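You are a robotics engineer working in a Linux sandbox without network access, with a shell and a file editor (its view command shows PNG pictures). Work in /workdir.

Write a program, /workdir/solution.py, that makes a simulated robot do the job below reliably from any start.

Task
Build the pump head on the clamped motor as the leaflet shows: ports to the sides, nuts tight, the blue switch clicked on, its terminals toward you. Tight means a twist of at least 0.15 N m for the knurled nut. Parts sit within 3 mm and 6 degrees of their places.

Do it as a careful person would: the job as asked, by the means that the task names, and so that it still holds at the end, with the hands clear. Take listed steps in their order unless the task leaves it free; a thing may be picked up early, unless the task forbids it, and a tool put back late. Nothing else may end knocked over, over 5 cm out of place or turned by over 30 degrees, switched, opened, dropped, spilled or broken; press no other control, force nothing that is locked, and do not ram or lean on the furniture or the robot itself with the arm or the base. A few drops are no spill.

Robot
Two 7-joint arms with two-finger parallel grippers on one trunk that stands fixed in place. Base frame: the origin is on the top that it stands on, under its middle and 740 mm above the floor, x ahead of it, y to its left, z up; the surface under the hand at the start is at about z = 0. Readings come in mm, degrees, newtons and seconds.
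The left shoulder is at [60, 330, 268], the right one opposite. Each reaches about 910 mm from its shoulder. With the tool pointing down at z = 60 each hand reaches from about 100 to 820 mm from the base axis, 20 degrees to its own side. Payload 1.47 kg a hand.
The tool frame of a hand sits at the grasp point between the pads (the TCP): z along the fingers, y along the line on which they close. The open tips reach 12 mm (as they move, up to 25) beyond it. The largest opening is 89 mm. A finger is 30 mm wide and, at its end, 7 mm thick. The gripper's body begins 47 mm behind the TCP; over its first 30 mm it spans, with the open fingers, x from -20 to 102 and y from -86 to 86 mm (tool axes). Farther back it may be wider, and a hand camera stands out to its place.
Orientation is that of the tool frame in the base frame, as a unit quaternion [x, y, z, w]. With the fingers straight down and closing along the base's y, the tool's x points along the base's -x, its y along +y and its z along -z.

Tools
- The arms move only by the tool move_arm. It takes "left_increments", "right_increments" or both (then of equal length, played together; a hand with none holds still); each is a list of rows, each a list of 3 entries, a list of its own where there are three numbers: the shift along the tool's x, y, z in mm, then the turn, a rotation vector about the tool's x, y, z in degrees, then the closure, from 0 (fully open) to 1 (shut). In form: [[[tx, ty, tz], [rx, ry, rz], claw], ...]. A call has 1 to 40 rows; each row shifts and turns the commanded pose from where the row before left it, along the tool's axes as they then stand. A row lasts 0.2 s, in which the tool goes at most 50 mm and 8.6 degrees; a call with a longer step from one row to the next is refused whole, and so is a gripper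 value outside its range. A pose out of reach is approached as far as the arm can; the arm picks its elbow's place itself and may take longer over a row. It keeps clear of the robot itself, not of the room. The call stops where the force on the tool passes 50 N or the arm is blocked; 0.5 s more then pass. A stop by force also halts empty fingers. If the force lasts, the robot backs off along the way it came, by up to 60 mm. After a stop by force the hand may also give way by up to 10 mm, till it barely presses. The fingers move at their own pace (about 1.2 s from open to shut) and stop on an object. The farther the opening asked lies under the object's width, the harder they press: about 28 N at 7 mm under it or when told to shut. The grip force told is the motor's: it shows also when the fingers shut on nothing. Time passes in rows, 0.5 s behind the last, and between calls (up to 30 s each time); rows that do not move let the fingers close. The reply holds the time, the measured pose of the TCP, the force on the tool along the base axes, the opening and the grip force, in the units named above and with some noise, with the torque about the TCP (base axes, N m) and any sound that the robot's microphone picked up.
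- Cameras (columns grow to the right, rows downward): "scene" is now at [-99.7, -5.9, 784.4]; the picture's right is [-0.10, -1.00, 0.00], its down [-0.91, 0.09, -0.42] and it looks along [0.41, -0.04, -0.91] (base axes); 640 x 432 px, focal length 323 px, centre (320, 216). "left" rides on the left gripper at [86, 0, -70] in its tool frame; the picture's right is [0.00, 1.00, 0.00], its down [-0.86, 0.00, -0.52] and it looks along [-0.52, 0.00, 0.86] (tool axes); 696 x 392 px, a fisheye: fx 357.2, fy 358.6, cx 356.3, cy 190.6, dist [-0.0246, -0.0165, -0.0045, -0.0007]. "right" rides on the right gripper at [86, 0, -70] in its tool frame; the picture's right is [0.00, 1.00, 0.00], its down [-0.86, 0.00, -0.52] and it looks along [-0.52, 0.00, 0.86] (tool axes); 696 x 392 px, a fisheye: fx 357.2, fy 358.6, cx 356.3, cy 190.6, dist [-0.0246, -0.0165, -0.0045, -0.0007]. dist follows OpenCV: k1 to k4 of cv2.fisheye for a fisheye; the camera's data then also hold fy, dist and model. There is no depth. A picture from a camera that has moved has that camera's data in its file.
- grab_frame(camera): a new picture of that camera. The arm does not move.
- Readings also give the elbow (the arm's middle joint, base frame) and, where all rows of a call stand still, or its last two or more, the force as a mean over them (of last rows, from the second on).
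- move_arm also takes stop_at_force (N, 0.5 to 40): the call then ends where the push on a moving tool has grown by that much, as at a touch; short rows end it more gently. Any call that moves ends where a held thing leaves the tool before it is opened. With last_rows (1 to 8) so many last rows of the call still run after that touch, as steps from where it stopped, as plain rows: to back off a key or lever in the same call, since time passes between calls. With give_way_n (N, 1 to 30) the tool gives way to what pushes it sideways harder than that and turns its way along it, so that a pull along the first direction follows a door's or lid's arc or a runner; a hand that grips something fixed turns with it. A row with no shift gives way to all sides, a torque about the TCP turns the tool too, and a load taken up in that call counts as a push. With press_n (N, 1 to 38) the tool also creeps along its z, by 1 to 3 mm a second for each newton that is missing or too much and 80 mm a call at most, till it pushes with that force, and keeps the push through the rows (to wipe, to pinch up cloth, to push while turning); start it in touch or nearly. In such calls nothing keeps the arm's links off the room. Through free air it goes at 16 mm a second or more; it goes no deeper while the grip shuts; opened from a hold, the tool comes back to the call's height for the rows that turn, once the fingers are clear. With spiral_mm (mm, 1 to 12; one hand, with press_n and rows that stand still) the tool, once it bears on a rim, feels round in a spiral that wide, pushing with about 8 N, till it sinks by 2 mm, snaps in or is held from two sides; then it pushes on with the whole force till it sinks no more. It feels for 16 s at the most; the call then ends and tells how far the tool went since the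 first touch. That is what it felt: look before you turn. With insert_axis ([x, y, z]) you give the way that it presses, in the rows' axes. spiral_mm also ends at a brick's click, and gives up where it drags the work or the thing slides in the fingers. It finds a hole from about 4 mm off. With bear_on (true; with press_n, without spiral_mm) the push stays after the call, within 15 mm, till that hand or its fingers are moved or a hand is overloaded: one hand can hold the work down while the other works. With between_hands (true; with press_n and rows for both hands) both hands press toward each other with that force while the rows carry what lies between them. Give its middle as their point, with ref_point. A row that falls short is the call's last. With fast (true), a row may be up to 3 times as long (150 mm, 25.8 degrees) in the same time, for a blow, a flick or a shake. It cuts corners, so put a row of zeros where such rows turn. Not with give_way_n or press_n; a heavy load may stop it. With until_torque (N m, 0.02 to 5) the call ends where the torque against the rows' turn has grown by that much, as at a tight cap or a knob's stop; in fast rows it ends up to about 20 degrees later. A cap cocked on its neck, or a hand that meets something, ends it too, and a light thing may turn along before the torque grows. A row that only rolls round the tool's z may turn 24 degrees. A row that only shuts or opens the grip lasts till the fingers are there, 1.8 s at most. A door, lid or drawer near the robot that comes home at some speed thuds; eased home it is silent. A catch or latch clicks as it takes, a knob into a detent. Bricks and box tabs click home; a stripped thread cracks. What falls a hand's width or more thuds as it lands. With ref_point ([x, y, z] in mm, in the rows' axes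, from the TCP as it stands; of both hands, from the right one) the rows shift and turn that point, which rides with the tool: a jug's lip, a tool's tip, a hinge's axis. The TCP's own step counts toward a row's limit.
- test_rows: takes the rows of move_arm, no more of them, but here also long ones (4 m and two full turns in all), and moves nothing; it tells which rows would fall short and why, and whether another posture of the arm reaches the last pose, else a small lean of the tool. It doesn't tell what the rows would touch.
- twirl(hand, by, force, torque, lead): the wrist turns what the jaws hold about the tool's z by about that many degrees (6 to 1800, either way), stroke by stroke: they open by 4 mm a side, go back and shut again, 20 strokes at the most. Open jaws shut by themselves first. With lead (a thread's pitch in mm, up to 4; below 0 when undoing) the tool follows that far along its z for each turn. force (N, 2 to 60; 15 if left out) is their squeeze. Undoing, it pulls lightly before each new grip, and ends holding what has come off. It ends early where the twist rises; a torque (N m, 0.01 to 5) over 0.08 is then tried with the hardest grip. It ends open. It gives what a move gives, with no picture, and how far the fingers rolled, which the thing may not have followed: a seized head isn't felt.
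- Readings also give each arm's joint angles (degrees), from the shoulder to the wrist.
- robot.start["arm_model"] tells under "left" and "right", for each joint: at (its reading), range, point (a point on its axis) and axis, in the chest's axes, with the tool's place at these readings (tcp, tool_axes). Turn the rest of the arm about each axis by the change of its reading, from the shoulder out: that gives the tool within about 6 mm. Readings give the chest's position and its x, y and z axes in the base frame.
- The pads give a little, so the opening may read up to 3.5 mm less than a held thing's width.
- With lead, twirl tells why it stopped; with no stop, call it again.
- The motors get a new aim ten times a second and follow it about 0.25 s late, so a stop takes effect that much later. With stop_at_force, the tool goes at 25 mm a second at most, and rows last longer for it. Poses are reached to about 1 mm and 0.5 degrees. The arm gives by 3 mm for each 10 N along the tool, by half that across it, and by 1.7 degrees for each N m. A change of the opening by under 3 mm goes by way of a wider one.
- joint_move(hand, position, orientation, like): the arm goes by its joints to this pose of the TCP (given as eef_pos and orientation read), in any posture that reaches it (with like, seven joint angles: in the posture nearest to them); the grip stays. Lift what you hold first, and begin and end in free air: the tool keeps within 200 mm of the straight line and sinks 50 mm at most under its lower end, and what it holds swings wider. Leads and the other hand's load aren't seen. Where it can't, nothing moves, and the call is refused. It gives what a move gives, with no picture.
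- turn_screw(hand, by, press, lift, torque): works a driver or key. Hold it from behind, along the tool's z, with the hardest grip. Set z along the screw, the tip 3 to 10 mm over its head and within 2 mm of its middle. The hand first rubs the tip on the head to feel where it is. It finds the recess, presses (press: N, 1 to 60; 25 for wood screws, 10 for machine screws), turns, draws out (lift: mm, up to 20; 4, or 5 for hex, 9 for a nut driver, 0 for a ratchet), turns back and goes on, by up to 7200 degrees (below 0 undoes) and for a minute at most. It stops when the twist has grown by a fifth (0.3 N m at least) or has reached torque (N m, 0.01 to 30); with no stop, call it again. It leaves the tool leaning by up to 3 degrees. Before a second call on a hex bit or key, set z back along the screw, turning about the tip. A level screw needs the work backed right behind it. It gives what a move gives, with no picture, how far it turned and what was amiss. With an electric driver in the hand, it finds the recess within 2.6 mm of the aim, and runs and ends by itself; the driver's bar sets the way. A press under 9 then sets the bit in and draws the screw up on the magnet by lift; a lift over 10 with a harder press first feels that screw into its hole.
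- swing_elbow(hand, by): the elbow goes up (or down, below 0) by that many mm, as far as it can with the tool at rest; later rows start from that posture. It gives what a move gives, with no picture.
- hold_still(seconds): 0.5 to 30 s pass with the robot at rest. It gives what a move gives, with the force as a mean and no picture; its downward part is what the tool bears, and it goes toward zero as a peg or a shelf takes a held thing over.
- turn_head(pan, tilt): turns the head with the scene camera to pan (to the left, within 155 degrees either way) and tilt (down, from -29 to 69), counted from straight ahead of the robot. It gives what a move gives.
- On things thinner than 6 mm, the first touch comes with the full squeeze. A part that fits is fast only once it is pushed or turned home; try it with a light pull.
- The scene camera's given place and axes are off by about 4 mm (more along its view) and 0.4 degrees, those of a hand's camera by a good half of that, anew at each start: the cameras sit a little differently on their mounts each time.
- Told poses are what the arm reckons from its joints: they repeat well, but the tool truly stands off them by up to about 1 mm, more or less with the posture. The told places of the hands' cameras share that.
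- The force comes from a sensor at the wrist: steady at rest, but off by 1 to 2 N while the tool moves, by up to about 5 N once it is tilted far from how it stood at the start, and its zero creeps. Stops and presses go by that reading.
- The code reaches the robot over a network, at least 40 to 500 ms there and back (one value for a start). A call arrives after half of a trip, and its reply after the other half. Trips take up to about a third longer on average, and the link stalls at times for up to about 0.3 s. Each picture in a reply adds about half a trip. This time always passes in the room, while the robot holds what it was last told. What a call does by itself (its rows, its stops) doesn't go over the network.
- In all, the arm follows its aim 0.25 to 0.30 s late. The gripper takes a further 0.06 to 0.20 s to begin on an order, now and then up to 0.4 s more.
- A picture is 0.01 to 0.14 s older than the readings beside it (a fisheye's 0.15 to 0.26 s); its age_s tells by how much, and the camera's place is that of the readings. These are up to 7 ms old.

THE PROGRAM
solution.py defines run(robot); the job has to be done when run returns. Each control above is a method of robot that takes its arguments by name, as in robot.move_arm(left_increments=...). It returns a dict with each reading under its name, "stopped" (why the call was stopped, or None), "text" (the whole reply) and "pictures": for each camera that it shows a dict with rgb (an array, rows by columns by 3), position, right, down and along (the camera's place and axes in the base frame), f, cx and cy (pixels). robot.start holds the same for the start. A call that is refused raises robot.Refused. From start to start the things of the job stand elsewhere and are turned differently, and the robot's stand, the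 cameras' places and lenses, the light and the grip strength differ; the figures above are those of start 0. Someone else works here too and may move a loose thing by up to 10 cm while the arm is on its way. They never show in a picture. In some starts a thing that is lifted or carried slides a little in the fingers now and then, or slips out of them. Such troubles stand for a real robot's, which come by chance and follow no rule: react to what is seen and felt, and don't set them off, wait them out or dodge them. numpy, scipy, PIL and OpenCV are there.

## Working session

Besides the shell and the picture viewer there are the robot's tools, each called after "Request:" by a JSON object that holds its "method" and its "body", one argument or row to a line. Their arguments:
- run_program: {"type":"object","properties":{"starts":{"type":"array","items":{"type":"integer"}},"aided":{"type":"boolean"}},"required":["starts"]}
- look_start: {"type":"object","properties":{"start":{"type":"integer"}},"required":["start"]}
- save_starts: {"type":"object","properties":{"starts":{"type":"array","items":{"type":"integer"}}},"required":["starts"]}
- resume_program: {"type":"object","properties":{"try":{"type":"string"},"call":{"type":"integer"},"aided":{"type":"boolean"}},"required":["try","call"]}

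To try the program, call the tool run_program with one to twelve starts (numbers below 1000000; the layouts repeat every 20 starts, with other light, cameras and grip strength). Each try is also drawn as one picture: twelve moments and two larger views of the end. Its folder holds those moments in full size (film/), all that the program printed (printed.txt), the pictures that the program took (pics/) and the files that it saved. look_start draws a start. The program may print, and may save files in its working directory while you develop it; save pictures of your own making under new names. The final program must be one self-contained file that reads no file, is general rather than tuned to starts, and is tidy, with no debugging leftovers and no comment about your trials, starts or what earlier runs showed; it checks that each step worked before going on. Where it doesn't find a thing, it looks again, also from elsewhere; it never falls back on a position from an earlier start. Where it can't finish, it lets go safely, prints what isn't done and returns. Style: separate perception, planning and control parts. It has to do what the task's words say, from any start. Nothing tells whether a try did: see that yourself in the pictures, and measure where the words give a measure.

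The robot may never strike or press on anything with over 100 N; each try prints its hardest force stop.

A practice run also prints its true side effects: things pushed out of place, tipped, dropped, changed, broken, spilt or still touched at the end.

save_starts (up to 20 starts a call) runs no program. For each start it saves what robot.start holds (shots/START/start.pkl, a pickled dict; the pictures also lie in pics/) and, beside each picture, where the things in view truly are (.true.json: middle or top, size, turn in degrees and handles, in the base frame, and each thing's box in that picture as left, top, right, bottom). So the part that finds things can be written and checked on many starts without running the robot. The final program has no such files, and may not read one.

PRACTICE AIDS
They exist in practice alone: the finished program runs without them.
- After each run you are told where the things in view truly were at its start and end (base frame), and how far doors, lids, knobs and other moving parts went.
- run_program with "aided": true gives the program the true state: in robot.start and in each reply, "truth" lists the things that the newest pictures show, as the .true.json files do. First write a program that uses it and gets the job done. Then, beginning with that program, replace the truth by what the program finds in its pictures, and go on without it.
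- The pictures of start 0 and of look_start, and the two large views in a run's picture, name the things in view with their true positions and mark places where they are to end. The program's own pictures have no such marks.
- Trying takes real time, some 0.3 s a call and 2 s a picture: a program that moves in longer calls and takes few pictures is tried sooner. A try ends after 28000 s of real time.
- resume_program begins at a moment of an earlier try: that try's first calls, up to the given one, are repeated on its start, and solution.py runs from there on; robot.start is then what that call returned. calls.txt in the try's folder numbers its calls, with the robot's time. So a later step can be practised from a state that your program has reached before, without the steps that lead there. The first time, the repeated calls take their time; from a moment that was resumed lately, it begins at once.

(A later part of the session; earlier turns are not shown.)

```bash
cd /workdir; cat src/a_geometry.py src/c_perception.py; cat tools/z_dev.py tools/build.sh
```

```text
"""Builds the pump head on the clamped motor, in the order of the leaflet.

Sections: geometry, shapes, perception, planning, control, the job.
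Lengths are in mm and angles in degrees. A pose is a 4 x 4 matrix, in the base frame unless said otherwise.
"""
from dataclasses import dataclass, replace
from functools import cache, cached_property
from itertools import chain, islice, product, takewhile

import cv2
import numpy as np
from numpy.linalg import inv, norm
from scipy.spatial.transform import Rotation


# ======================================================================================================
# Geometry
# ======================================================================================================

def shift(x=0.0, y=0.0, z=0.0):
    pose = np.eye(4)
    pose[:3, 3] = x, y, z
    return pose


def turn(x=0.0, y=0.0, z=0.0):
    """The pose turned by this rotation vector."""
    pose = np.eye(4)
    pose[:3, :3] = cv2.Rodrigues(np.radians([x, y, z]))[0]
    return pose


def rotation_vector(pose):
    return Rotation.from_matrix(pose[:3, :3]).as_rotvec(degrees=True)


def origin(pose):
    return pose[:3, 3]


def about(point, motion):
    """The motion with its turn taken about this point."""
    return shift(*point) @ motion @ shift(*-point)


def angle_between(pose, other):
    return np.degrees(np.arccos(np.clip(((pose[:3, :3] * other[:3, :3]).sum() - 1) / 2, -1, 1)))


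def alike(pose, other, distance, angle):
    return norm(origin(pose) - origin(other)) < distance and angle_between(pose, other) < angle


def transform(pose, points):
    return np.asarray(points, float) @ pose[:3, :3].T + origin(pose)


def normalised(vectors):
    return vectors / (norm(vectors, axis=-1, keepdims=True) + 1e-12)


def bearing(vector):
    return np.degrees(np.arctan2(vector[1], vector[0]))


def tilt(pose):
    return np.degrees(np.arccos(np.clip(pose[2, 2], -1, 1)))


def ramp(values, none, full):
    return np.clip((values - none) / (full - none), 0, 1)


def wrap(angle, period=360):
    return (angle + period / 2) % period - period / 2


def span(reach, step):
    """Evenly spaced values from -reach to reach, with zero among them."""
    count = int(np.ceil(reach / step))
    return np.linspace(-reach, reach, 2 * count + 1)


def grid(*axes):
    return np.stack(np.meshgrid(*axes, indexing="ij"), -1).reshape(-1, len(axes)).astype(float)


# ======================================================================================================
# Perception
# ======================================================================================================

WOOD_HUE = np.array([0.23, -0.39])
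PLAINEST_FIRST = (DIAPHRAGM, SWITCH, VALVE, PLATE, COVER, HOUSING, CAM, NUT)
FARTHEST_SIGHT = 800
FLAT = np.array([5, 5, 0, 0, 0, 10])
HELD_PLAY = np.array([5, 5, 1, 2, 2])
BORE_PLAY = np.array([1, 1, 0, 0, 0, 20])
SEAT_PLAY = np.array([0.7, 0.7, 3, 2, 2, 1])
STACK_PLAY = np.array([2, 2, 1, 0, 0, 1])
MOUNT_PLAY = np.array([2.5, 2.5, 4, 0.3, 0.3, 0.3])


def sample(image, pixels):
    """The image's values at an array of (column, row); zero outside."""
    where = pixels.reshape(-1, pixels.shape[-2], 2).astype(np.float32)
    return cv2.remap(image, where, None, cv2.INTER_LINEAR).reshape(*pixels.shape[:-1], *image.shape[2:])


class Mount:
    """How a camera truly sits, as against its told pose."""

    def __init__(self):
        self.error = np.eye(4)


class View:
    """One picture with its camera. blinds: things that ride along and hide some of it."""

    def __init__(self, picture, mount, blinds=()):
        self.rgb, self.mount, self.blinds = picture["rgb"], mount, list(blinds)
        self.told = shift(*picture["position"])
        axes = np.column_stack([picture["right"], picture["down"], picture["along"]])
        self.told[:3, :3] = Rotation.from_matrix(axes).as_matrix()
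        self.focal = np.array([picture["f"], picture.get("fy", picture["f"])])
        self.centre = np.array([picture["cx"], picture["cy"]])
        self.fisheye = picture.get("dist")

    @property
    def pose(self):
        return self.told @ self.mount.error

    @property
    def tool(self):
        """The pose of the hand that bears the camera."""
        return self.told @ inv(CAMERA_IN_TOOL)

    @property
    def eye(self):
        return origin(self.pose)

    def project(self, points):
        local = (points - self.eye) @ self.pose[:3, :3]
        if self.fisheye is None:
            return local[..., :2] / np.maximum(local[..., 2:], 1) * self.focal + self.centre
        aside = norm(local[..., :2], axis=-1) + 1e-9
        angle = np.minimum(np.arctan2(aside, local[..., 2]), 1.3)
        bent = angle * np.polyval([*self.fisheye[::-1], 1], angle ** 2)
        return local[..., :2] * (bent / aside)[..., None] * self.focal + self.centre

    def gains(self, points):
        """For each of the base's axes, how far the points' pixels move for a millimetre along it."""
        return self.project(points + 0.5 * np.eye(3)[:, None]) - self.project(points - 0.5 * np.eye(3)[:, None])

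    def frames(self, points):
        pixels = self.project(points)
        inside = ((pixels > 3) & (pixels < np.array(self.rgb.shape[1::-1]) - 4)).all(-1)
        return inside & (norm(pixels - self.centre, axis=-1) < 345)

    def shows(self, points, things):
        """Which of the points are in the picture and not hidden by the things."""
        seen, eye = self.frames(points), self.eye
        ways = normalised(points - eye)
        for thing in [*things, *self.blinds]:
            offset = thing.middle - eye
            near = np.flatnonzero(seen & (offset @ offset - (ways @ offset) ** 2 < thing.shape.radius ** 2))
            for batch in (near[first:first + 1000] for first in range(0, len(near), 1000)):
                seen[batch] = thing.first_hit(eye, points[batch]) == AIR
        return seen

    def smoothed(self):
        return cv2.GaussianBlur(self.rgb.astype(np.float32), (0, 0), 0.7)

    @cached_property
    def slopes(self):
        return [cv2.Scharr(self.smoothed(), cv2.CV_32F, *order, scale=1 / 32) for order in ((1, 0), (0, 1))]

    @cached_property
    def grain(self):
        """The slope that noise and the wood's figure make."""
        return float(np.median(np.sqrt(sum((slope ** 2).sum(-1) for slope in self.slopes)))) + 0.2

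    @cached_property
    def edge_field(self):
        """Per pixel the doubled direction of the slope, of length 1 on a clear edge and 0 on plain ground."""
        x, y = self.slopes
        xx, yy, xy = (x * x).sum(-1), (y * y).sum(-1), (x * y).sum(-1)
        return np.dstack([xx - yy, 2 * xy]) / (xx + yy + (3.5 * self.grain) ** 2)[..., None]

    @cached_property
    def tones(self):
        """Per pixel the logarithms of red over green, blue over green and brightness, with the table as the gauge."""
        red, green, blue = channels = np.log(self.smoothed() + 6).transpose(2, 0, 1)
        tones = np.dstack([red - green, blue - green, channels.max(0)])
        warmth = red - blue
        low, high = np.percentile(warmth, [65, 92])
        wood = np.median(tones[(warmth >= low) & (warmth <= high)], axis=0)
        return (tones - wood + [*WOOD_HUE, 0]).astype(np.float32)


def outline(view, thing, others=()):
    """The thing's edge points that the view shows, with the edges' normals in the picture."""
    points, tangents, outward, side = thing.shape.edges
    sight = normalised(transform(inv(thing.pose), view.eye) - points)
    facing = (sight * outward).sum(1)
    keep = np.where(side, abs(facing) < 0.07 * norm(np.cross(sight, tangents), axis=1), facing > -0.7)
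    keep[keep] = view.shows(transform(thing.pose, points[keep] + 0.3 * outward[keep]), [thing, *others])
    points, ahead = (transform(thing.pose, points[keep] + d * tangents[keep]) for d in (0, 0.1))
    along = normalised(view.project(ahead) - view.project(points))
    return points, along[:, ::-1] * [1, -1]


def nearest_edges(view, pixels, normals, reach):
    """For each pixel the offset along its normal to the nearest clear edge, and how clear that is (0 to 1)."""
    steps = span(reach + 0.5, 0.5)
    lines = pixels[:, None] + steps[:, None] * normals[:, None]
    x, y = (sample(slope, lines) for slope in view.slopes)
    nx, ny = normals.T[..., None, None]
    athwart, along = norm(x * nx + y * ny, axis=-1), norm(x * ny - y * nx, axis=-1)
    before, here, after = athwart[:, :-2], athwart[:, 1:-1], athwart[:, 2:]
    clear = here ** 2 / (here ** 2 + (2.5 * view.grain) ** 2)
    clear *= (here > before) & (here >= after) & (here > 1.5 * along[:, 1:-1])
    best = np.arange(len(pixels)), (clear * np.exp(-(steps[1:-1] / reach) ** 2)).argmax(1)
    offsets = steps[1:-1][best[1]]
    for _ in range(2):
        beside = pixels[:, None] + (offsets[:, None] + [-1, 0, 1])[..., None] * normals[:, None]
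        x, y = (sample(slope, beside) for slope in view.slopes)
        a, b, c = norm(x * nx + y * ny, axis=-1).T
        offsets = offsets + np.clip((c - a) / np.maximum(2 * (2 * b - a - c), 1e-6), -0.4, 0.4)
    return offsets, clear[best]


def edge_equations(view, thing, others, reach):
    """Weighted linear equations in a small move of the thing and in one of the camera on its mount."""
    points, normals = outline(view, thing, others)
    if not len(points):
        return np.zeros((0, 12)), np.zeros(0)
    pixels = view.project(points)
    offsets, clear = nearest_edges(view, pixels, normals, reach)
    gain = (view.gains(points) * normals).sum(-1).T
    axes = view.pose[:3, :3]
    rows = np.hstack([gain, np.radians(np.cross(points - thing.middle, gain)),
                      -gain @ axes, -np.radians(np.cross(points - view.eye, gain)) @ axes])
    weights = clear / np.sqrt(1 + (3 * offsets / reach) ** 2)
    return rows * weights[:, None], offsets * weights


def refine(views, thing, others=(), play=FLAT, reaches=(3, 2, 2, 1.5), calibrate=False):
    """The thing moved onto the edges in the views. play: how far it may be off along and about each axis.

    With calibrate, the mount that the views share is corrected as well.
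    """
    play = np.r_[play, MOUNT_PLAY * calibrate]
    total = np.zeros(12)
    for reach in reaches:
        rows, offsets = map(np.concatenate, zip(*(edge_equations(view, thing, others, reach) for view in views)))
        rows = rows * play
        step = np.linalg.solve(rows.T @ rows + np.eye(12), rows.T @ offsets - total)
        total += step
        step = step * play
        thing = thing.moved(about(thing.middle, shift(*step[:3]) @ turn(*step[3:6])))
        views[0].mount.error = views[0].mount.error @ shift(*step[6:9]) @ turn(*step[9:])
    return thing


def edge_support(views, thing, others=()):
    """The share of the thing's edge points in sight that the pictures bear out, and their number."""
    found, count = 0.0, 6
    for view in views:
        points, normals = outline(view, thing, others)
        if len(points):
            offsets, clear = nearest_edges(view, view.project(points), normals, 2)
            found += (clear * np.exp(-(offsets / 1.3) ** 2)).sum()
            count += len(points)
    return found / count, count


def calibrate_by(views, thing):
    """Corrects the mount that the views share by a thing of known shape; gives that thing as they then show it."""
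    mount, trials = views[0].mount, []
    for offset in (np.zeros(3), *4 * np.eye(3)[::-1], *-4 * np.eye(3)[::-1]):
        mount.error = shift(*offset)
        fit = refine(views, thing, reaches=(*np.arange(14, 2, -1), 2, 2, 1.5), calibrate=True)
        trials.append((edge_support(views, fit)[0], fit, mount.error))
        if trials[-1][0] > 0.48:
            break
    _, fit, mount.error = max(trials, key=lambda trial: trial[0])
    return fit


def sweep(views, thing, others, reach, step, turns):
    """Slides and turns the thing about on its level; gives it where most of its edges meet edges in the views."""
    slides = grid(span(reach, step), span(reach, step), [0])
    best = -np.inf, thing
    for angle in turns:
        turned = thing.moved(about(thing.middle, turn(z=angle)))
        score, count = np.zeros(len(slides)), 6
        for view in views:
            points, normals = outline(view, turned, others)
            if len(points):
                x, y = normals.T
                field = sample(view.edge_field, view.project(points) + np.tensordot(slides, view.gains(points), 1))
                score += field[..., 0] @ (x * x - y * y) + field[..., 1] @ (2 * x * y)
                count += len(points)
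        if score.max() / count > best[0]:
            best = score.max() / count, turned.moved(shift(*slides[score.argmax()]))
    return best[1]




# ---- development only ----
import os as _os, pickle as _pickle, time as _time, traceback as _tb
np.set_printoptions(suppress=True, precision=1, linewidth=250)
_D = dict(n=0, clock=0, events=[], log=None, job=None, truth=None, cpu=0)
_LIMIT = globals().get('_LIMIT', 4500)
_TRUE = {'diaphragm': 'pump diaphragm'}
_OFF = {'drive housing': 7.75, 'diaphragm': 7.75, 'valve plate': 7.75, 'head cover': 7.75, 'pressure switch': -4.5}
def _log(*a): print(f"{_D['n']:4d} {_D['clock']:6.1f}", *a, file=_D['log'], flush=True)
def _ps(T): return f'{origin(T)} yaw {bearing(T[:3, 0]):.1f} tilt {tilt(T):.1f}'
def _rel(a, b): return f'd {b.middle - a.middle} r {rotation_vector(b.turned_like(a).pose @ inv(a.pose)) if isinstance(a.shape, Part) else rotation_vector(b.pose @ inv(a.pose))}'
def _tr(thing):
    name = thing.shape.name; cs = [transform(thing.pose @ s, thing.shape.middle + [_OFF.get(name, 0), 0, 0]) for s in thing.shape.symmetries]
    T = [(t, c) for t in _D['truth'] or [] if t['name'] == _TRUE.get(name, name) for c in cs]
    if not T: return ''
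    t, c = min(T, key=lambda t: norm(t[1] - t[0]['centre']))
    return f"| TRUE {t['centre'] - c} yaw {wrap(t['yaw'] + 90)} tilt {t['tilt']} z {t['foot_top_z'][0]}"
def _tn(t):
    s = t.shape
    return (s.name if isinstance(s, Part) else next((k for k in ('MOTOR', 'LEAFLET', 'MAST', 'ARM_FOOT') if globals()[k] is s), f'CARTON{CARTONS.index(s)}' if s in CARTONS else 'STACK'), t.pose)
def _ev(kind, views, thing, others, result):
    _D['events'].append(dict(kind=kind, n=_D['n'], views=[(v.n, v.side, v.mount.error, v.gap) for v in views], thing=_tn(thing), others=[_tn(t) for t in others],
                             built=len(_D['job'].bench.built), result=result and _tn(result), truth=_D['truth']))
class _Proxy:
    def __init__(s, robot): s._r = robot; s.start = robot.start; s.Refused = robot.Refused
    def __getattr__(s, name):
        def call(**kw):
            if _time.time() - _D['t0'] > _LIMIT: raise RuntimeError('WATCHDOG')
            cpu = _time.process_time() - _D['cpu']
            try: rep = getattr(s._r, name)(**kw)
            except s.Refused as e: _D['n'] += 1; _log('   REFUSED', name, e); raise
            finally: _D['cpu'] = _time.process_time()
            _D['n'] += 1; _D['clock'] = rep.get('clock', _D['clock'])
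            if name == 'grab_frame':
                _D['truth'] = rep.get('truth'); _D['pic'] = _D['n'] + 1, kw['camera']; return rep
            ex = [l[:260] for l in rep['text'].split('\n') if not l.startswith(('clock', 'chest', 'head pan', 'left_', 'right_', 'stops so')) and 'joints allow' not in l]
            if name == 'test_rows':
                if 'every row is in reach' not in rep['text']: _log('   TEST', ex[:3])
                return rep
            side = kw.get('hand') or next((k[:-11] for k in kw if k.endswith('_increments')), 'left')
            opts = {k: (len(v) if isinstance(v, list) else v) for k, v in kw.items() if k not in ('hand', 'like', 'position', 'orientation')}
            _log('      .', name, *opts.values(), side[0], rep[side + '_eef_pos'], 'F', rep[side + '_contact_force'], 'gap', rep[side + '_finger_gap'], 'q', np.round(rep[side + '_joint angles']).astype(int), f'cpu {cpu:.0f}' * (cpu > 3), *[e.replace('; the commanded pose', '#').split('#')[0] for e in ex])
            return rep
        return call
def _wrap(owner, name, after=None, before=None):
    f = owner[name] if isinstance(owner, dict) else getattr(owner, name)
    def g(*a, **k):
        if before: before(*a, **k)
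        r = f(*a, **k)
        if after: after(r, *a, **k)
        return r
    owner.__setitem__(name, g) if isinstance(owner, dict) else setattr(owner, name, g)
def _a_view(r, v, *a, **k): v.n, v.side = _D['pic']; v.gap = None
def _a_look(v, arm): v.gap = arm.gap
def _a_identify(r, views, part, place, others, thorough):
    if thorough:
        _log(' identify', part.name, place, '->', r and f'{_ps(r.thing.pose)} e {r.edges:.2f} c {r.colours:.2f} {r.contrast:.2f} {_tr(r.thing)}')
        _ev('identify', views, Thing(part, shift(*place)), others, r and r.thing)
def _a_follow(r, view, thing, others, *a, **k):
    _log(' follow', thing.shape.name, _rel(thing, r.thing), f'e {r.edges:.2f} c {r.colours:.2f} {r.contrast:.2f} n {r.edge_count} yaw {bearing(r.thing.pose[:, 0]):.1f}', _tr(r.thing)); _ev('follow', [view], thing, others, r.thing)
def _a_seat(t, b, view, others):
    _log(' stack', _rel(b.stack, t), f'e {edge_support([view], t, others)[0]:.2f}'); _ev('stack', [view], b.stack, others, t); _D['sv'] = view
def _a_on(r, b, view):
    if _D.pop('sv', None) is view:
        part, seat = b.next_step; home = Thing(part, b.stack.pose @ seat); s = judge([view], r or home, [b.stack])
        _log(' on_seat', part.name, r and _rel(home, r), f'e {s.edges:.2f} c {s.colours:.2f}', _tr(home)); _ev('follow', [view], home, [b.stack], r)
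def _a_choose(p, job, plans):
    _log('PLAN', p and f"{p.thing.shape.name} {p.thing.middle} tilt {tilt(p.thing.pose):.0f} {p.side} {'mount' if p.builds_in else 'REGRASP'} w {p.width} {to_polar(p.side, p.pick).round()} > {to_polar(p.side, p.put).round()}")
def _b_search(b, views):
    _D['before'] = list(b.loose)
    if views and any(b.missing().values()): _ev('search', views, b.stack, b.things(), None)
def _a_search(r, b, views):
    for t in b.loose:
        if t not in _D['before']: _log(' found', t.shape.name, _ps(t.pose), _tr(t) if len(views) == 1 else '')
def _a_refine(r, views, thing, *a, **k):
    if k.get('calibrate'): _log('CALIB', len(views), _ps(r.pose), origin(views[0].mount.error), rotation_vector(views[0].mount.error) * 10, f'e {edge_support(views, r)[0]:.2f}'); _ev('calib', views, thing, [], r)
_wrap(View, '__init__', _a_view); _wrap(Arm, 'look', _a_look)
_wrap(globals(), 'identify', _a_identify); _wrap(globals(), 'follow', _a_follow); _wrap(globals(), 'refine', _a_refine)
_wrap(Bench, 'stack_in_view', _a_seat); _wrap(Bench, 'search', _a_search, _b_search); _wrap(Job, 'choose', _a_choose)
_wrap(Bench, 'look_on_seat', _a_on); _wrap(Bench, 'build_in', lambda r, b, t: _log('BUILT', t.shape.name))
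_wrap(Job, 'lower', lambda r, j, arm, part, h: _log(' lower', r, f'left {arm.pose[2, 3] - h:.1f}'))
_wrap(Arm, 'settle', lambda r, arm, pose: _log(' settle', origin(arm.pose) - origin(pose), rotation_vector(arm.pose @ inv(pose))))
_wrap(Job, '__init__', lambda r, j, robot: _D.update(job=j))
Mishap.__init__ = lambda s, *a: _log('MISHAP', *a)
_run = globals().get('dev_main', run)
def run(robot):
    _D['log'] = open('log.txt', 'w'); t0 = _D['t0'] = _time.time()
    try: _run(_Proxy(robot))
    except Exception: _log(_tb.format_exc()); print(_tb.format_exc()[-600:])
    finally:
        _log('END real', round(_time.time() - t0), 'cpu', round(_time.process_time()), 'MB', __import__('resource').getrusage(0).ru_maxrss // 1000); _pickle.dump(_D['events'], open('events.pkl', 'wb'))
#!/bin/sh
cd /workdir
cat src/[a-z]_*.py > solution.py
if [ "$1" = dev ]; then shift; cat "$@" tools/z_dev.py >> solution.py; fi
python3 -c "import solution" && rm -rf __pycache__ && wc -l solution.py
```

```bash
cd /workdir; cat src/b_shapes.py
```

```text
# ======================================================================================================
# Shapes
# ======================================================================================================

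AIR, STEEL, BLACK, PALE, BRASS, RED, MAROON, GREEN, BLUE, CARD = range(10)
THIRDS = (0, 120, 240)
STUD_CIRCLE = 35.0
STUD_TOP = 169.5


@dataclass
class Block:
    """A box, or a cylinder about its z, with its middle at the pose."""
    pose: np.ndarray
    half: tuple
    round: bool
    colour: int

    def placed(self, pose):
        return Block(pose @ self.pose, self.half, self.round, self.colour)

    def edges(self, step):
        """Rows of (point, tangent, normal of one face, normal of the other face).

        On a cylinder's side, which has an edge only where the sight grazes it, the second normal is zero.
        """
        axes, rows = np.eye(3), []

        def along(half):
            count = int(np.ceil(2 * half / step))
            return half * ((2 * np.arange(count) + 1) / count - 1)

        if self.round:
            radius, _, height = self.half
            for angle in np.linspace(0, 360, max(12, int(2 * np.pi * radius / step)), endpoint=False):
                out, tangent, up = turn(z=angle)[:3, :3].T
                rows += [(radius * out + end * height * up, tangent, out, end * up) for end in (1, -1)]
            for angle in range(0, 360, 8):
                out, _, up = turn(z=angle)[:3, :3].T
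                rows += [(radius * out + z * up, up, out, 0 * up) for z in along(height)]
        else:
            for i, s, t in product(range(3), (1, -1), (1, -1)):
                one, other = s * axes[i - 1], t * axes[i - 2]
                rows += [((one + other) * self.half + d * axes[i], axes[i], one, other) for d in along(self.half[i])]
        rows = np.array(rows) @ self.pose[:3, :3].T
        rows[:, 0] += origin(self.pose)
        return rows


def disc(colour, radius, low, high, x=0.0, y=0.0):
    return Block(shift(x, y, (low + high) / 2), (radius, radius, (high - low) / 2), True, colour)


def box(colour, length, width, low, high, x=0.0, y=0.0):
    return Block(shift(x, y, (low + high) / 2), (length / 2, width / 2, (high - low) / 2), False, colour)


def thrice(*blocks):
    return [block.placed(turn(z=angle)) for block in blocks for angle in THIRDS]


def trefoil(colour, low, high, pierced=True):
    """The outline that all layers of the head share: a disc with three ears."""
    return [disc(colour, 27, low, high)] + thrice(
        box(colour, 11, 15, low, high, STUD_CIRCLE - 5.5), disc(colour, 7.5, low, high, STUD_CIRCLE),
        disc(AIR if pierced else colour, 3.05, low, high, STUD_CIRCLE))


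class Shape:
    """Blocks laid over each other; where they overlap the later one counts, so a block of AIR is a hole."""

    def __init__(self, blocks, step):
        self.blocks, self.step = blocks, step
        self.to_block = inv(np.array([block.pose for block in blocks]))
        self.half = np.array([block.half for block in blocks])
        self.round = np.array([block.round for block in blocks])
        self.colours = np.array([block.colour for block in blocks])

    def _in_blocks(self, points):
        flat = np.asarray(points) @ self.to_block[:, :3, :3].reshape(-1, 3).T
        return flat.reshape(*flat.shape[:-1], len(self.blocks), 3) + self.to_block[:, :3, 3]

    def _distances(self, points):
        local = self._in_blocks(points)
        beyond = abs(local) - self.half
        radial = np.hypot(local[..., 0], local[..., 1]) - self.half[:, 0]
        beyond[..., 0] = np.where(self.round, radial, beyond[..., 0])
        beyond[..., self.round, 1] = -1e6
        return norm(np.maximum(beyond, 0), axis=-1) + np.minimum(beyond.max(-1), 0)

    def _topmost(self, inside):
        return np.where(inside.any(-1), self.colours[::-1][inside[..., ::-1].argmax(-1)], AIR)

    def distance(self, points):
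        """How far the points are from the shape, with its holes taken as filled."""
        return self._distances(points)[..., self.colours != AIR].min(-1)

    def colour_at(self, points):
        return self._topmost(self._distances(points) < 0)

    def first_hit(self, eye, points):
        """The colour that each sight line from the eye meets first on its way to a point, or AIR."""
        start = self._in_blocks(eye)
        way = self._in_blocks(points) - start + 1e-9
        one, other = (-self.half - start) / way, (self.half - start) / way
        enter, leave = np.minimum(one, other).max(-1), np.maximum(one, other).min(-1)
        square = (way[..., :2] ** 2).sum(-1)
        nearest = -(way[..., :2] * start[:, :2]).sum(-1) / square
        chord = np.sqrt(np.maximum(nearest ** 2 - ((start[:, :2] ** 2).sum(-1) - self.half[:, 0] ** 2) / square, 0))
        enter = np.where(self.round, np.maximum(enter, nearest - chord), enter).clip(0, None)
        leave = np.where(self.round, np.minimum(leave, nearest + chord), leave).clip(None, 1)
        met = enter < leave
        stops = np.sort(np.where(np.hstack([met, met]), np.hstack([enter, leave]), 2), axis=1)
        stops = stops[:, :2 * met.sum(1).max(initial=1), None] + 1e-7
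        colours = self._topmost((enter[:, None] < stops) & (stops < leave[:, None]))
        return colours[np.arange(len(colours)), (colours != AIR).argmax(1)]

    @cached_property
    def edges(self):
        """The blocks' edges that lie on the surface and part two faces or two colours."""
        rows = np.vstack([block.edges(self.step) for block in self.blocks])
        point, _, one, other = rows.transpose(1, 0, 2)
        corners = np.array([one + other, one - other, -one - other, other - one])
        a, b, c, d = around = self.colour_at(point + 0.2 * corners)
        smooth = ((a == b) & (c == d)) | ((a == d) & (b == c))
        side = ~other.any(axis=1)
        keep = np.where(side, (a == AIR) & (c != AIR), (around == AIR).any(0) & ~smooth)
        outward = normalised((corners * (around == AIR)[..., None]).sum(0))
        return point[keep], rows[keep, 1], outward[keep], side[keep]

    @cached_property
    def hull(self):
        """Some points of the surface that reach farthest out, all round."""
        points = self.edges[0]
        return points[np.unique((points @ grid(*[span(3, 1)] * 3).T).argmax(0))]

    @cached_property
    def middle(self):
        return np.array([0, 0, (self.hull[:, 2].min() + self.hull[:, 2].max()) / 2])

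    @cached_property
    def radius(self):
        return norm(self.hull - self.middle, axis=1).max()

    def core(self, radius):
        """The same shape, known only by its edges within this radius of its axis."""
        core = Shape(self.blocks, self.step / 2)
        inside = norm(core.edges[0][:, :2], axis=1) < radius
        core.edges = tuple(values[inside] for values in core.edges)
        return core

    def cover(self, radii):
        """How much of each circle round its axis the shape covers, seen from above."""
        points = np.array([transform(turn(z=angle), np.outer(radii, [1, 0, 0])) for angle in range(0, 360, 11)])
        return (self.first_hit(np.array([0, 0, 1e4]), points.reshape(-1, 3)) != AIR).reshape(-1, len(radii)).mean(0)


@dataclass(eq=False)
class Thing:
    shape: Shape
    pose: np.ndarray

    @cached_property
    def middle(self):
        return transform(self.pose, self.shape.middle)

    @cached_property
    def hull(self):
        return transform(self.pose, self.shape.hull)

    @property
    def foot(self):
        """The point under the middle, on the level on which it lies."""
        return np.array([*self.middle[:2], self.hull[:, 2].min()])

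    @property
    def upright(self):
        return tilt(self.pose) < 10

    def moved(self, motion):
        return Thing(self.shape, motion @ self.pose)

    def distance(self, points):
        return self.shape.distance(transform(inv(self.pose), points))

    def first_hit(self, eye, points):
        local = inv(self.pose)
        return self.shape.first_hit(transform(local, eye), transform(local, points))

    def turned_like(self, other):
        """The same part, its frame turned as near to the other's as its symmetry allows."""
        relative = inv(self.pose) @ other.pose
        angle = bearing([relative[0, 0] + relative[1, 1], relative[1, 0] - relative[0, 1]])
        left_over = wrap(angle, self.shape.period) if self.shape.period else 0
        return Thing(self.shape, self.pose @ turn(z=angle - left_over))

    def matches(self, other, distance, angle):
        return (norm(self.middle - other.middle) < distance
                and angle_between(self.turned_like(other).pose, other.pose) < angle)


@dataclass
class Pinch:
    """Two opposite flanks of a part. The pose lies between them, its y across.

    patch: how far the flanks reach along the pose's x and z.
    """
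    pose: np.ndarray
    width: float
    patch: tuple


def across(width, low, high, angle=90, off_axis=0.0, length=0.0):
    pose = turn(z=angle) @ shift(off_axis, 0, (low + high) / 2) @ turn(z=-90)
    return Pinch(pose, width, (length / 2, (high - low) / 2))


def end_to_end(height, radius):
    return Pinch(shift(z=height / 2) @ turn(x=90), height, (radius, radius))


class Part(Shape):
    """A part of the pump. Its frame is under its middle, and is turned like the motor's once it is in place.

    tints: the colours to look for; seats: where it belongs, in the motor's frame;
    period: the turn after which it looks the same (0: round); rests: rotation vectors of the other ways it may lie;
    pinches: how it is held to be built in; handles: further pinches, to move it on the table;
    tip: the fingertips' height on it; asides: how far the fingers' middle may stand beside the pinch;
    entry: the height over the seat at which it begins to be guided;
    loose_at: the height over the seat at which the fingers meet the part below, so that it is let go there.
    """

    def __init__(self, name, tints, blocks, *, step, seats, period, rests, pinches, handles, tip, asides, entry,
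                 loose_at=0):
        super().__init__(blocks, step)
        self.name, self.tints, self.seats, self.period = name, tints, seats, period
        self.rests = [turn(*vector) for vector in [(0, 0, 0), *rests]]
        self.symmetries = [turn(z=angle) for angle in range(0, 360, period or 15)]
        self.pinches, self.handles, self.tip, self.asides, self.entry = pinches, handles, tip, asides, entry
        self.loose_at = loose_at


OVER, SIDE, ON_RIM = (180, 0, 0), (0, 90, 0), (0, -90, 0)


def layer(name, colour, blocks, seat, *, rim, tip, rests, period=120):
    ears = range(0, period, 120)
    return Part(name, [colour], blocks, step=2.5, seats=[shift(z=seat)], period=period, rests=rests,
                pinches=[across(69.5, *rim, angle, 7.75) for angle in ears],
                handles=[across(54, *rim, angle + 90) for angle in ears],
                tip=tip, asides=(0, 7, -7), entry=STUD_TOP - seat - rim[0], loose_at=max(0, rim[0] - tip + 2))


CAM = Part(
    "cam bearing", [STEEL, BRASS],
    [disc(STEEL, 14.9, 0, 12), disc(BLACK, 13.25, 11.5, 12), disc(STEEL, 11.3, 11.5, 12), disc(BRASS, 9.8, 0, 12),
     disc(AIR, 4.3, 0, 12, 0, 2), box(BRASS, 2, 7, 0, 12, -4.1, 2)],
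    step=1, seats=[shift(0, -2, 106)], period=360, rests=[OVER, SIDE],
    pinches=[across(30, 0, 12, angle) for angle in (30, 90, 150)],
    handles=[end_to_end(12, 9), *(across(30, 0, 12, angle) for angle in range(0, 180, 15) if angle % 60 != 30)],
    tip=3, asides=(8, -8), entry=11.5)
CAM_BORE = CAM.core(8)
HOUSING = layer(
    "drive housing", STEEL, trefoil(STEEL, 0, 24) + [disc(AIR, 23.3, 0, 24)],
    104, rim=(0, 24), tip=8, rests=[ON_RIM])
DIAPHRAGM = layer(
    "diaphragm", RED, trefoil(RED, 9, 12) + thrice(disc(PALE, 7.5, 0, 9, -13), disc(MAROON, 9.5, 11, 12, -13)),
    119, rim=(9, 12), tip=5, rests=[OVER])
PLATE = layer(
    "valve plate", PALE, trefoil(PALE, 0, 12) + thrice(disc(AIR, 7.45, 4, 12, -15), disc(AIR, 3.4, 0, 4, -15)),
    131, rim=(0, 12), tip=3, rests=[OVER, ON_RIM])
VALVE = Part(
    "check valve", [GREEN],
    [disc(GREEN, 5.8, 0, 1.8), disc(BLACK, 4, 0, 1), disc(GREEN, 7, 1.8, 18), disc(BLACK, 7, 4.6, 6.3),
     disc(PALE, 4.9, 16, 17.2), disc(AIR, 4.9, 17.2, 18)],
    step=1.5, seats=[turn(z=angle) @ shift(-15, 0, 135) for angle in THIRDS], period=0, rests=[OVER, SIDE],
    pinches=[across(14, 1.8, 18)], handles=[end_to_end(18, 4)], tip=10.5, asides=(4, -4), entry=8)
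COVER = layer(
    "head cover", BLACK,
    [block.placed(shift(z=10) @ turn(x=90)) for block in (disc(BRASS, 3.8, -48, 48), disc(BLACK, 6, -33, 33))]
    + trefoil(BLACK, 0, 18) + [disc(AIR, 23.3, 0, 12), box(BLACK, 24, 30, 18, 24), box(AIR, 14.8, 21, 18, 24)],
    143, rim=(0, 18), tip=4, period=360,
    rests=[OVER] + [rotation_vector(turn(*ON_RIM) @ turn(z=angle)) for angle in THIRDS])
NUT = Part(
    "knurled nut", [BRASS],
    [disc(BRASS, 6, 0, 1.5), disc(BRASS, 5, 1.5, 9), disc(BRASS, 9.5, 9, 21), disc(AIR, 2.7, 0, 21)],
    step=1.5, seats=[turn(z=angle) @ shift(STUD_CIRCLE, 0, 161) for angle in THIRDS], period=0,
    rests=[OVER, SIDE, (0, 67, 0)], pinches=[across(19.5, 9, 21)], handles=[end_to_end(21, 5)],
    tip=11, asides=(0,), entry=8.5)
SWITCH = Part(
    "pressure switch", [BLUE],
    [box(PALE, 14, 20, 0, 6.5), box(BLUE, 25, 33.3, 6.5, 25.5), disc(STEEL, 3.7, 25.5, 27.9),
     box(BRASS, 9.2, 6.3, 14.7, 15.5, -17.4, 8), box(BRASS, 9.2, 6.3, 14.7, 15.5, -17.4, -8)],
    step=2, seats=[shift(z=161)], period=360, rests=[OVER, SIDE, (90, 0, 0), (-90, 0, 0), (0, -130, 0), (0, -45, 0)],
    pinches=[across(34, 7, 25, length=22)], handles=[end_to_end(28, 3)], tip=10, asides=(10, -10), entry=6)
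LEAFLET_ORDER = (CAM, HOUSING, DIAPHRAGM, PLATE, VALVE, COVER, NUT, SWITCH)
STEPS = [(part, seat) for part in LEAFLET_ORDER for seat in part.seats]

MOTOR = Shape(
    [box(STEEL, 99.6, 129.6, 0, 8), disc(STEEL, 37, 8, 28), box(STEEL, 22, 18, 8, 28, 0, -43), disc(STEEL, 27, 28, 96)]
    + trefoil(BLACK, 96, 104, pierced=False) + thrice(disc(STEEL, 2.5, 104, STUD_TOP, STUD_CIRCLE))
    + [disc(STEEL, 8, 104, 106), disc(STEEL, 4, 106, 117.5), box(AIR, 2, 8, 106, 117.5, -3.6)], step=3)
LEAFLET = Shape([box(PALE, 1, 420, 0, 304).placed(turn(y=30))], step=12)
CARTONS = (Shape([box(CARD, 110, 160, 0, 80)], step=8), Shape([box(CARD, 90, 130, 0, 60)], step=8))
BACK_WALL = Shape([box(PALE, 100, 2000, -100, 1200, 530)], step=500)

ARM_BASES = {"left": np.array([60.0, 330, 0]), "right": np.array([60.0, -330, 0])}
ARM_FOOT = Shape([disc(PALE, 65, 0, 10), disc(PALE, 48, 10, 300), box(PALE, 60, 40, 0, 50, -70)], step=20)
PARKED_ARM = Shape([disc(PALE, 105, 190, 700), box(PALE, 400, 140, 290, 700, 200)], step=50)
MAST = Shape([disc(STEEL, 46, 0, 50), disc(BLACK, 32, 50, 90), box(BLACK, 184, 60, 86, 111, -19),
              disc(BLACK, 17, 0, 650).placed(shift(z=100) @ turn(y=-12))], step=20)
ARM_FEET = {side: Thing(ARM_FOOT, shift(*base)) for side, base in ARM_BASES.items()}
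ROBOT_STAND = [Thing(MAST, shift()), *ARM_FEET.values()]
SHOULDER_HEIGHT, UPPER_ARM, FOREARM, WRIST_OFFSET, HAND_LENGTH = 268, 298, 351, 76, 247
WIDEST = 88.7
CAMERA_IN_TOOL = shift(85.7, 0, -70.1) @ turn(y=-31.17) @ turn(z=90)


def tip_reach(gap):
    """How far the fingertips stand beyond the TCP at this opening."""
    return np.sqrt(55 ** 2 - ((gap - 18) / 2) ** 2) - 29.8


def finger_shape(gap):
    """The fingers as far as the hand's own camera sees them."""
    tip = tip_reach(gap)
    finger = box(BLACK, 32, 11, tip - 50, tip + 1, 0, gap / 2 + 5), box(BLACK, 36, 40, -75, tip - 37, 0, gap / 2 + 20)
    return Shape([block.placed(turn(z=angle)) for block in finger for angle in (0, 180)], step=20)


@cache
def hand_spheres(gap):
    """The hand as rows of (x, y, z, radius) in the tool's frame."""
    tip, pad = tip_reach(gap), gap / 2
    finger = np.vstack([
        grid(span(11.5, 4.6), [pad + 3.5], tip - np.arange(3.5, 45, 6), [3.5]),
        grid([-14, 14], [pad + 1, pad + 6], [tip - 1], [1]),
        grid([-5, 5], [pad + 8], tip - np.array([17, 25, 33]), [4]),
        *(grid([-12, 0, 12], [pad + out], [tip - back], [8]) for out, back in ((11, 46), (19, 54), (27, 62), (33, 75))),
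        [(0, 25, -102, 30), (0, 15, -130, 38)]])
    middle = [(0, 0, -72, 20), (*origin(CAMERA_IN_TOOL), 23), (62, 0, -92, 12), (0, 0, -170, 46), (0, 0, -215, 48)]
    return np.vstack([finger, finger * [1, -1, 1, 1], middle])


def arm_spheres(side, tool, gap, held=None):
    """The hand, what it holds (in the tool's frame) and the forearm as rows of (x, y, z, radius)."""
    hand = hand_spheres(gap)
    if held:
        hand = np.vstack([hand, np.pad(held.hull, ((0, 0), (0, 1)))])
    base, axis, flange = ARM_BASES[side], tool[:3, 2], transform(tool, [0, 0, -HAND_LENGTH])
    wrist = flange + WRIST_OFFSET * normalised(np.cross(axis, np.cross(base - flange, axis)))
    to_shoulder = base + [0, 0, SHOULDER_HEIGHT] - wrist
    cosine = min(1, (FOREARM ** 2 + to_shoulder @ to_shoulder - UPPER_ARM ** 2) / (2 * FOREARM * norm(to_shoulder)))
    upward = np.cross(to_shoulder, np.cross([0, 0, 1], to_shoulder))
    to_elbow = cosine * normalised(to_shoulder) + np.sqrt(1 - cosine ** 2) * normalised(upward)
    forearm = [(*(wrist + length * to_elbow), 50) for length in (0, 60, 120, 180)]
    return np.vstack([np.column_stack([transform(tool, hand[:, :3]), hand[:, 3]]), forearm])
```

```bash
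cd /workdir; cat tmp/nutleft.py; ls tries 2>/dev/null | tail -30; ls; cat tools/lg.sh; cat tools/ed.py
```

```text
import glob,re,sys
for f in sorted(glob.glob(f'runs/{sys.argv[1]}*/log.txt')):
    L=open(f).read().split('\n'); out=[]
    for i,l in enumerate(L):
        if ' lower ' in l:
            j=max(k for k in range(i) if ' follow ' in L[k])
            if 'nut' not in L[j] or not any('stack d' in x for x in L[j:i]): continue
            zs=[(float(re.search(r'\[[-\d.]+, [-\d.]+, ([-\d.]+)\]',x)[1]),'as much' in x) for x in L[j:i] if ' move_arm' in x]
            left=float(l.split()[-1]); t=[z for z,s in zs if s]
            tr=re.search(r'TRUE \[(.*?)\]',L[j])
            out.append(f"{t and round(left+t[0]-zs[-1][0],1)}>{left}")
    print(f.split('/')[1],*out)
exp
pics
runs
shots
solution.py
src
start0
tmp
tools
#!/bin/sh
# lg.sh run from to [all]
awk -v a=$2 -v b=$3 '$1>=a && $1<=b' /workdir/runs/$1*/log.txt | { if [ "$4" = all ]; then cat; else grep -v -E "      \. | settle "; fi; } | sed -E 's/  +/ /g; s/\[ /[/g; s/ \]/]/g; s/([0-9])\.([] ])/\1\2/g; s/the force on the tool changed by as much as was asked/TOUCH/; s/stopped in row/row/; s/ \((left|right) hand\)//; s/move_arm/mv/; s/ q \[[^]]*\]//' | cut -c1-${W:-175}
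def sub(f,a,b):
    f=P(f); s=open(f).read(); assert s.count(a)>=1,(f,a); open(f,'w').write(s.replace(a,b))
def between(f,a,b,new):
    f=P(f); s=open(f).read(); i=s.index(a); j=s.index(b,i) if b else len(s); open(f,'w').write(s[:i]+new+s[j:])
def P(f):
    import glob
    return glob.glob(f'/workdir/src/{f}_*.py')[0] if len(f)==1 else f
```

```bash
cd /workdir; python3 tmp/nutleft.py 022; python3 tmp/nutleft.py 021; python3 tmp/nutleft.py 018; grep -n "out of reach" runs/022*/log.txt | cut -c1-260
```

```text
022_start10 3.7>3.7 4.6>4.6 4.2>4.2
022_start13 3.9>3.9 5.0>5.0 4.3>4.3
022_start14 8.5>3.6 5.3>5.3 6.6>4.3
022_start15 4.0>4.0 7.3>5.4 7.7>4.4
022_start18 6.6>2.4 5.0>5.0 7.4>0.2
022_start2 4.0>4.0 7.7>2.9 4.8>4.8
022_start21 7.3>5.0 6.8>4.5 8.1>4.1
022_start4 5.3>5.3 7.6>5.1 4.8>4.8
022_start9 5.9>5.9 7.6>3.4 5.2>5.2 5.3>5.3 7.1>2.6
021_start10
021_start3
021_start7
018_start0 5.3>3.7 4.4>2.8 4.5>2.9
018_start1 8.3>3.1 6.2>4.5 4.6>3.5
018_start2 3.6>0.2 8.3>2.9 8.8>3.6
018_start3 3.7>1.1 4.3>2.4 3.4>0.1
018_start4
018_start5 5.1>3.6 5.1>3.8 4.2>2.9
018_start6 4.7>1.7 5.2>2.1 4.6>2.8
018_start7 7.4>2.6 4.7>3.8
018_start8
018_start9
runs/022_start13/log.txt:473: 441  951.6       . move_arm 20 r [162.3, -361.0, 46.0] F [-0.4, -0.6, -0.9] gap 19.1 q [-21 -33   7 179   4  59  -4]  right hand out of reach, approached as far as the arm can: row 1 (row 1: the arm would meet the robot's body; sh
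runs/022_start13/log.txt:474: 441  951.6 MISHAP a pose was out of reach
runs/022_start13/log.txt:476: 443  955.1       . move_arm 5 r [162.4, -361.0, 46.3] F [-0.2, -0.4, -0.8] gap 19.1 q [-21 -33   7 179   4  59  -4]  right hand out of reach, approached as far as the arm can: row 1 (row 1: the arm would meet the robot's body; sho
runs/022_start13/log.txt:477: 443  955.1 MISHAP a pose was out of reach
runs/022_start13/log.txt:501: 468  988.8       . move_arm 21 r [159.7, -362.1, 42.6] F [0.0, -0.4, -1.2] gap 20.0 q [-18 -32  -7 179  -1  58   8]  right hand out of reach, approached as far as the arm can: row 1 (row 1: the arm would meet the robot's body; sho
runs/022_start13/log.txt:502: 468  988.8 MISHAP a pose was out of reach
runs/022_start13/log.txt:504: 470  992.3       . move_arm 5 r [160.1, -362.1, 42.8] F [-0.2, -0.4, -1.1] gap 20.0 q [-18 -32  -7 179  -1  58   8]  right hand out of reach, approached as far as the arm can: row 1 (row 1: the arm would meet the robot's body; sho
runs/022_start13/log.txt:505: 470  992.3 MISHAP a pose was out of reach
runs/022_start13/log.txt:529: 495 1039.1       . move_arm 27 r [166.5, -369.3, 35.2] F [-0.6, -0.3, -1.2] gap 19.1 q [  55  -40 -102  158  -28   74 -142]  right hand out of reach, approached as far as the arm can: row 1 (row 1: the arm would meet the robot's b
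runs/022_start13/log.txt:530: 495 1039.1 MISHAP a pose was out of reach
runs/022_start13/log.txt:532: 497 1042.6       . move_arm 5 r [166.6, -369.3, 35.1] F [-0.6, -0.2, -1.4] gap 19.1 q [  55  -40 -102  158  -28   74 -142]  right hand out of reach, approached as far as the arm can: row 1 (row 1: the arm would meet the robot's bo
runs/022_start13/log.txt:533: 497 1042.6 MISHAP a pose was out of reach
runs/022_start13/log.txt:557: 522 1093.8       . move_arm 26 r [171.4, -357.0, 32.9] F [-0.4, -0.5, -1.2] gap 19.1 q [-135  -13  141  155   -2   69  170]  right hand out of reach, approached as far as the arm can: row 1 (row 1: the arm would meet the robot's b
runs/022_start13/log.txt:558: 522 1093.8 MISHAP a pose was out of reach
runs/022_start13/log.txt:560: 524 1097.3       . move_arm 5 r [171.5, -357.1, 32.8] F [-0.3, -0.5, -1.1] gap 19.1 q [-135  -13  141  155   -2   69  170]  right hand out of reach, approached as far as the arm can: row 1 (row 1: the arm would meet the robot's bo
runs/022_start13/log.txt:561: 524 1097.3 MISHAP a pose was out of reach
runs/022_start14/log.txt:538: 506 1083.4       . move_arm 25 r [141.2, -263.8, 45.5] F [-0.4, -0.3, -0.2] gap 19.9 q [ 24 -34  15 179  12  60  -4]  right hand out of reach, approached as far as the arm can: row 1 (row 1: the arm would meet the robot's body; sh
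runs/022_start14/log.txt:539: 506 1083.4 MISHAP a pose was out of reach
runs/022_start14/log.txt:541: 508 1086.8       . move_arm 5 r [141.2, -263.8, 45.4] F [-0.4, -0.2, -0.1] gap 19.9 q [ 24 -33  15 179  12  60  -3]  right hand out of reach, approached as far as the arm can: row 1 (row 1: the arm would meet the robot's body; sho
runs/022_start14/log.txt:542: 508 1086.8 MISHAP a pose was out of reach
runs/022_start9/log.txt:522: 492  976.4       . move_arm 23 l [375.2, 88.7, 97.9] F [0.6, 0.3, -0.6] gap 20.1 q [-28 -74  98 153  72  33  25]  left hand out of reach, approached as far as the arm can: row 8 (row 8: the arm would meet the robot's body; short by
runs/022_start9/log.txt:523: 492  976.4 MISHAP a pose was out of reach
```

```bash
cd /workdir; W=230 tools/lg.sh 022_start13 425 450 all | head -60; W=200 tools/lg.sh 022_start13 450 600 | grep -E "PLAN|MISHAP|BUILT"; echo; W=200 tools/lg.sh 022_start14 480 580 | grep -E "PLAN|MISHAP|BUILT"
```

```text
 425 925.5 TEST ["right hand would fall short: row 16 (row 16: the arm would meet the robot's body; short by 22.0 mm and 0.0 degrees; another posture of the arm reaches the last pose)"]
 427 925.5 TEST ["right hand would fall short: row 12 (row 12: the arm would meet the robot's body; short by 6.0 mm and 0.0 degrees; another posture of the arm reaches the last pose)"]
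 429 925.5 PLAN knurled nut [157.6 -357.4 10.5] tilt 0 right REGRASP w 19.5 [105 -16 33 2 -0 25] > [281 -19 33 79 -0 25]
 430 932.8 . mv 1 r [281.7, 29.9, 262.7] F [0.2, -0.5, -0.7] gap 29.7 
 431 934.2 . mv 1 r [281.7, 30.0, 262.6] F [0.1, -0.5, -0.5] gap 33.6 
 432 941.3 . mv 32 r [186.2, -364.5, 92.3] F [-0.2, -0.4, -0.2] gap 33.6 
 433 942.2 . mv 1 r [186.2, -364.5, 92.3] F [-0.1, -0.2, -0.2] gap 33.6 
 434 942.2 identify knurled nut [157.6 -357.4 0] -> [157.8 -359.2 0] yaw -1.0 tilt 0.0 e 0.59 c 0.74 0.68 | TRUE [0.2 0.2 0.5] yaw 121.0 tilt 0 z 0.0
 435 943.9 . mv 3 r [173.4, -362.9, 64.7] F [-0.2, -0.4, -0.8] gap 33.6 
 436 944.9 . mv 2 r [176.1, -364.7, 64.6] F [0.0, -0.3, -0.5] gap 33.6 
 436 944.9 settle [0 -0.9 -0.3] [0.3 -0 0.1]
 437 948.0 . mv 12 6 r [162.2, -360.9, 33.5] F [-0.2, -0.7, -0.6] gap 33.6 
 438 949.5 . mv 1 r [162.2, -360.9, 33.5] F [-0.2, -0.8, -0.5] gap 19.1 
 439 950.4 . mv 1 r [162.2, -360.9, 33.5] F [0.0, -0.8, -0.5] gap 19.1 
 440 950.4 follow knurled nut d [-0.8 -1.6 0.9] r [0.2 0.1 -0] e 0.48 c 0.53 0.48 n 113 yaw -1.1 | TRUE [0 0.8 -0.4] yaw 121.0 tilt 0 z 0.0
 441 951.6 . mv 20 r [162.3, -361.0, 46.0] F [-0.4, -0.6, -0.9] gap 19.1 right hand out of reach, approached as far as the arm can: row 1 (row 1: the arm would meet the robot's body; short by 32.0 mm and 0.0 degrees)
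 441 951.6 MISHAP a pose was out of reach
 442 954.2 . hold_still 2 l [332.3, 429.3, 320.1] F [-0.6, -0.1, -0.4] gap 75.2 
 443 955.1 . mv 5 r [162.4, -361.0, 46.3] F [-0.2, -0.4, -0.8] gap 19.1 right hand out of reach, approached as far as the arm can: row 1 (row 1: the arm would meet the robot's body; short by 32.0 mm and 0.0 degrees)
 443 955.1 MISHAP a pose was out of reach
 444 957.0 . mv 16 5 r [161.8, -360.7, 33.6] F [-0.3, -0.9, 0.8] gap 19.1 row 7: TOUCH
 445 958.1 . mv 1 r [162.6, -360.8, 33.3] F [-0.3, -0.6, -0.5] gap 26.5 
 446 959.8 . mv 5 r [188.5, -367.5, 92.1] F [-0.2, -0.5, -0.5] gap 26.5 
 447 962.8 . mv 12 r [332.5, -428.9, 319.8] F [0.3, -0.6, -0.4] gap 26.5 
 448 963.9 . joint_move r [332.4, -428.6, 319.7] F [0.1, -0.8, -0.5] gap 26.5 
 450 964.9 . mv 1 r [332.3, -428.7, 319.7] F [0.0, -0.8, -0.5] gap 26.5 
 456 969.5 PLAN knurled nut [159.8 -358.6 10.5] tilt 0 right REGRASP w 19.5 [108 -17 33 -14 -0 25] > [281 -21 33 -79 -0 25]
 468 988.8 MISHAP a pose was out of reach
 470 992.3 MISHAP a pose was out of reach
 483 1006.8 PLAN knurled nut [158.7 -359.6 10.5] tilt 0 right REGRASP w 19.5 [115 -20 31 154 -0 -50] > [278 -23 31 83 -0 -50]
 495 1039.1 MISHAP a pose was out of reach
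 497 1042.6 MISHAP a pose was out of reach
 510 1060.2 PLAN knurled nut [159.3 -359.2 10.5] tilt 0 right REGRASP w 19.5 [116 -13 30 -152 -0 -55] > [278 -17 30 -83 -0 -55]
 522 1093.8 MISHAP a pose was out of reach
 524 1097.3 MISHAP a pose was out of reach
 537 1118.3 PLAN knurled nut [158.9 -359.5 10.5] tilt 0 right REGRASP w 19.5 [115 -13 30 27 -0 30] > [283 -17 31 77 -0 30]
 556 1161.2 PLAN knurled nut [323.2 -425.8 10.5] tilt 0 right mount w 19.5 [280 -20 36 108 -0 -0] > [372 53 197 111 -0 -0]
 600 1357.3 BUILT knurled nut

 491 1058.7 BUILT knurled nut
 495 1067.8 PLAN knurled nut [138.4 -265.4 10.5] tilt 0 right REGRASP w 19.5 [106 39 33 -9 -0 25] > [281 9 33 -79 -0 25]
 506 1083.4 MISHAP a pose was out of reach
 508 1086.8 MISHAP a pose was out of reach
 521 1102.4 PLAN knurled nut [138.1 -264.5 10.5] tilt 0 right REGRASP w 19.5 [106 40 33 4 -0 25] > [281 11 33 79 -0 25]
 540 1129.6 PLAN knurled nut [335.7 -282.5 10.5] tilt 0 right mount w 19.5 [280 10 36 97 -0 -0] > [414 58 197 107 -0 -0]
```

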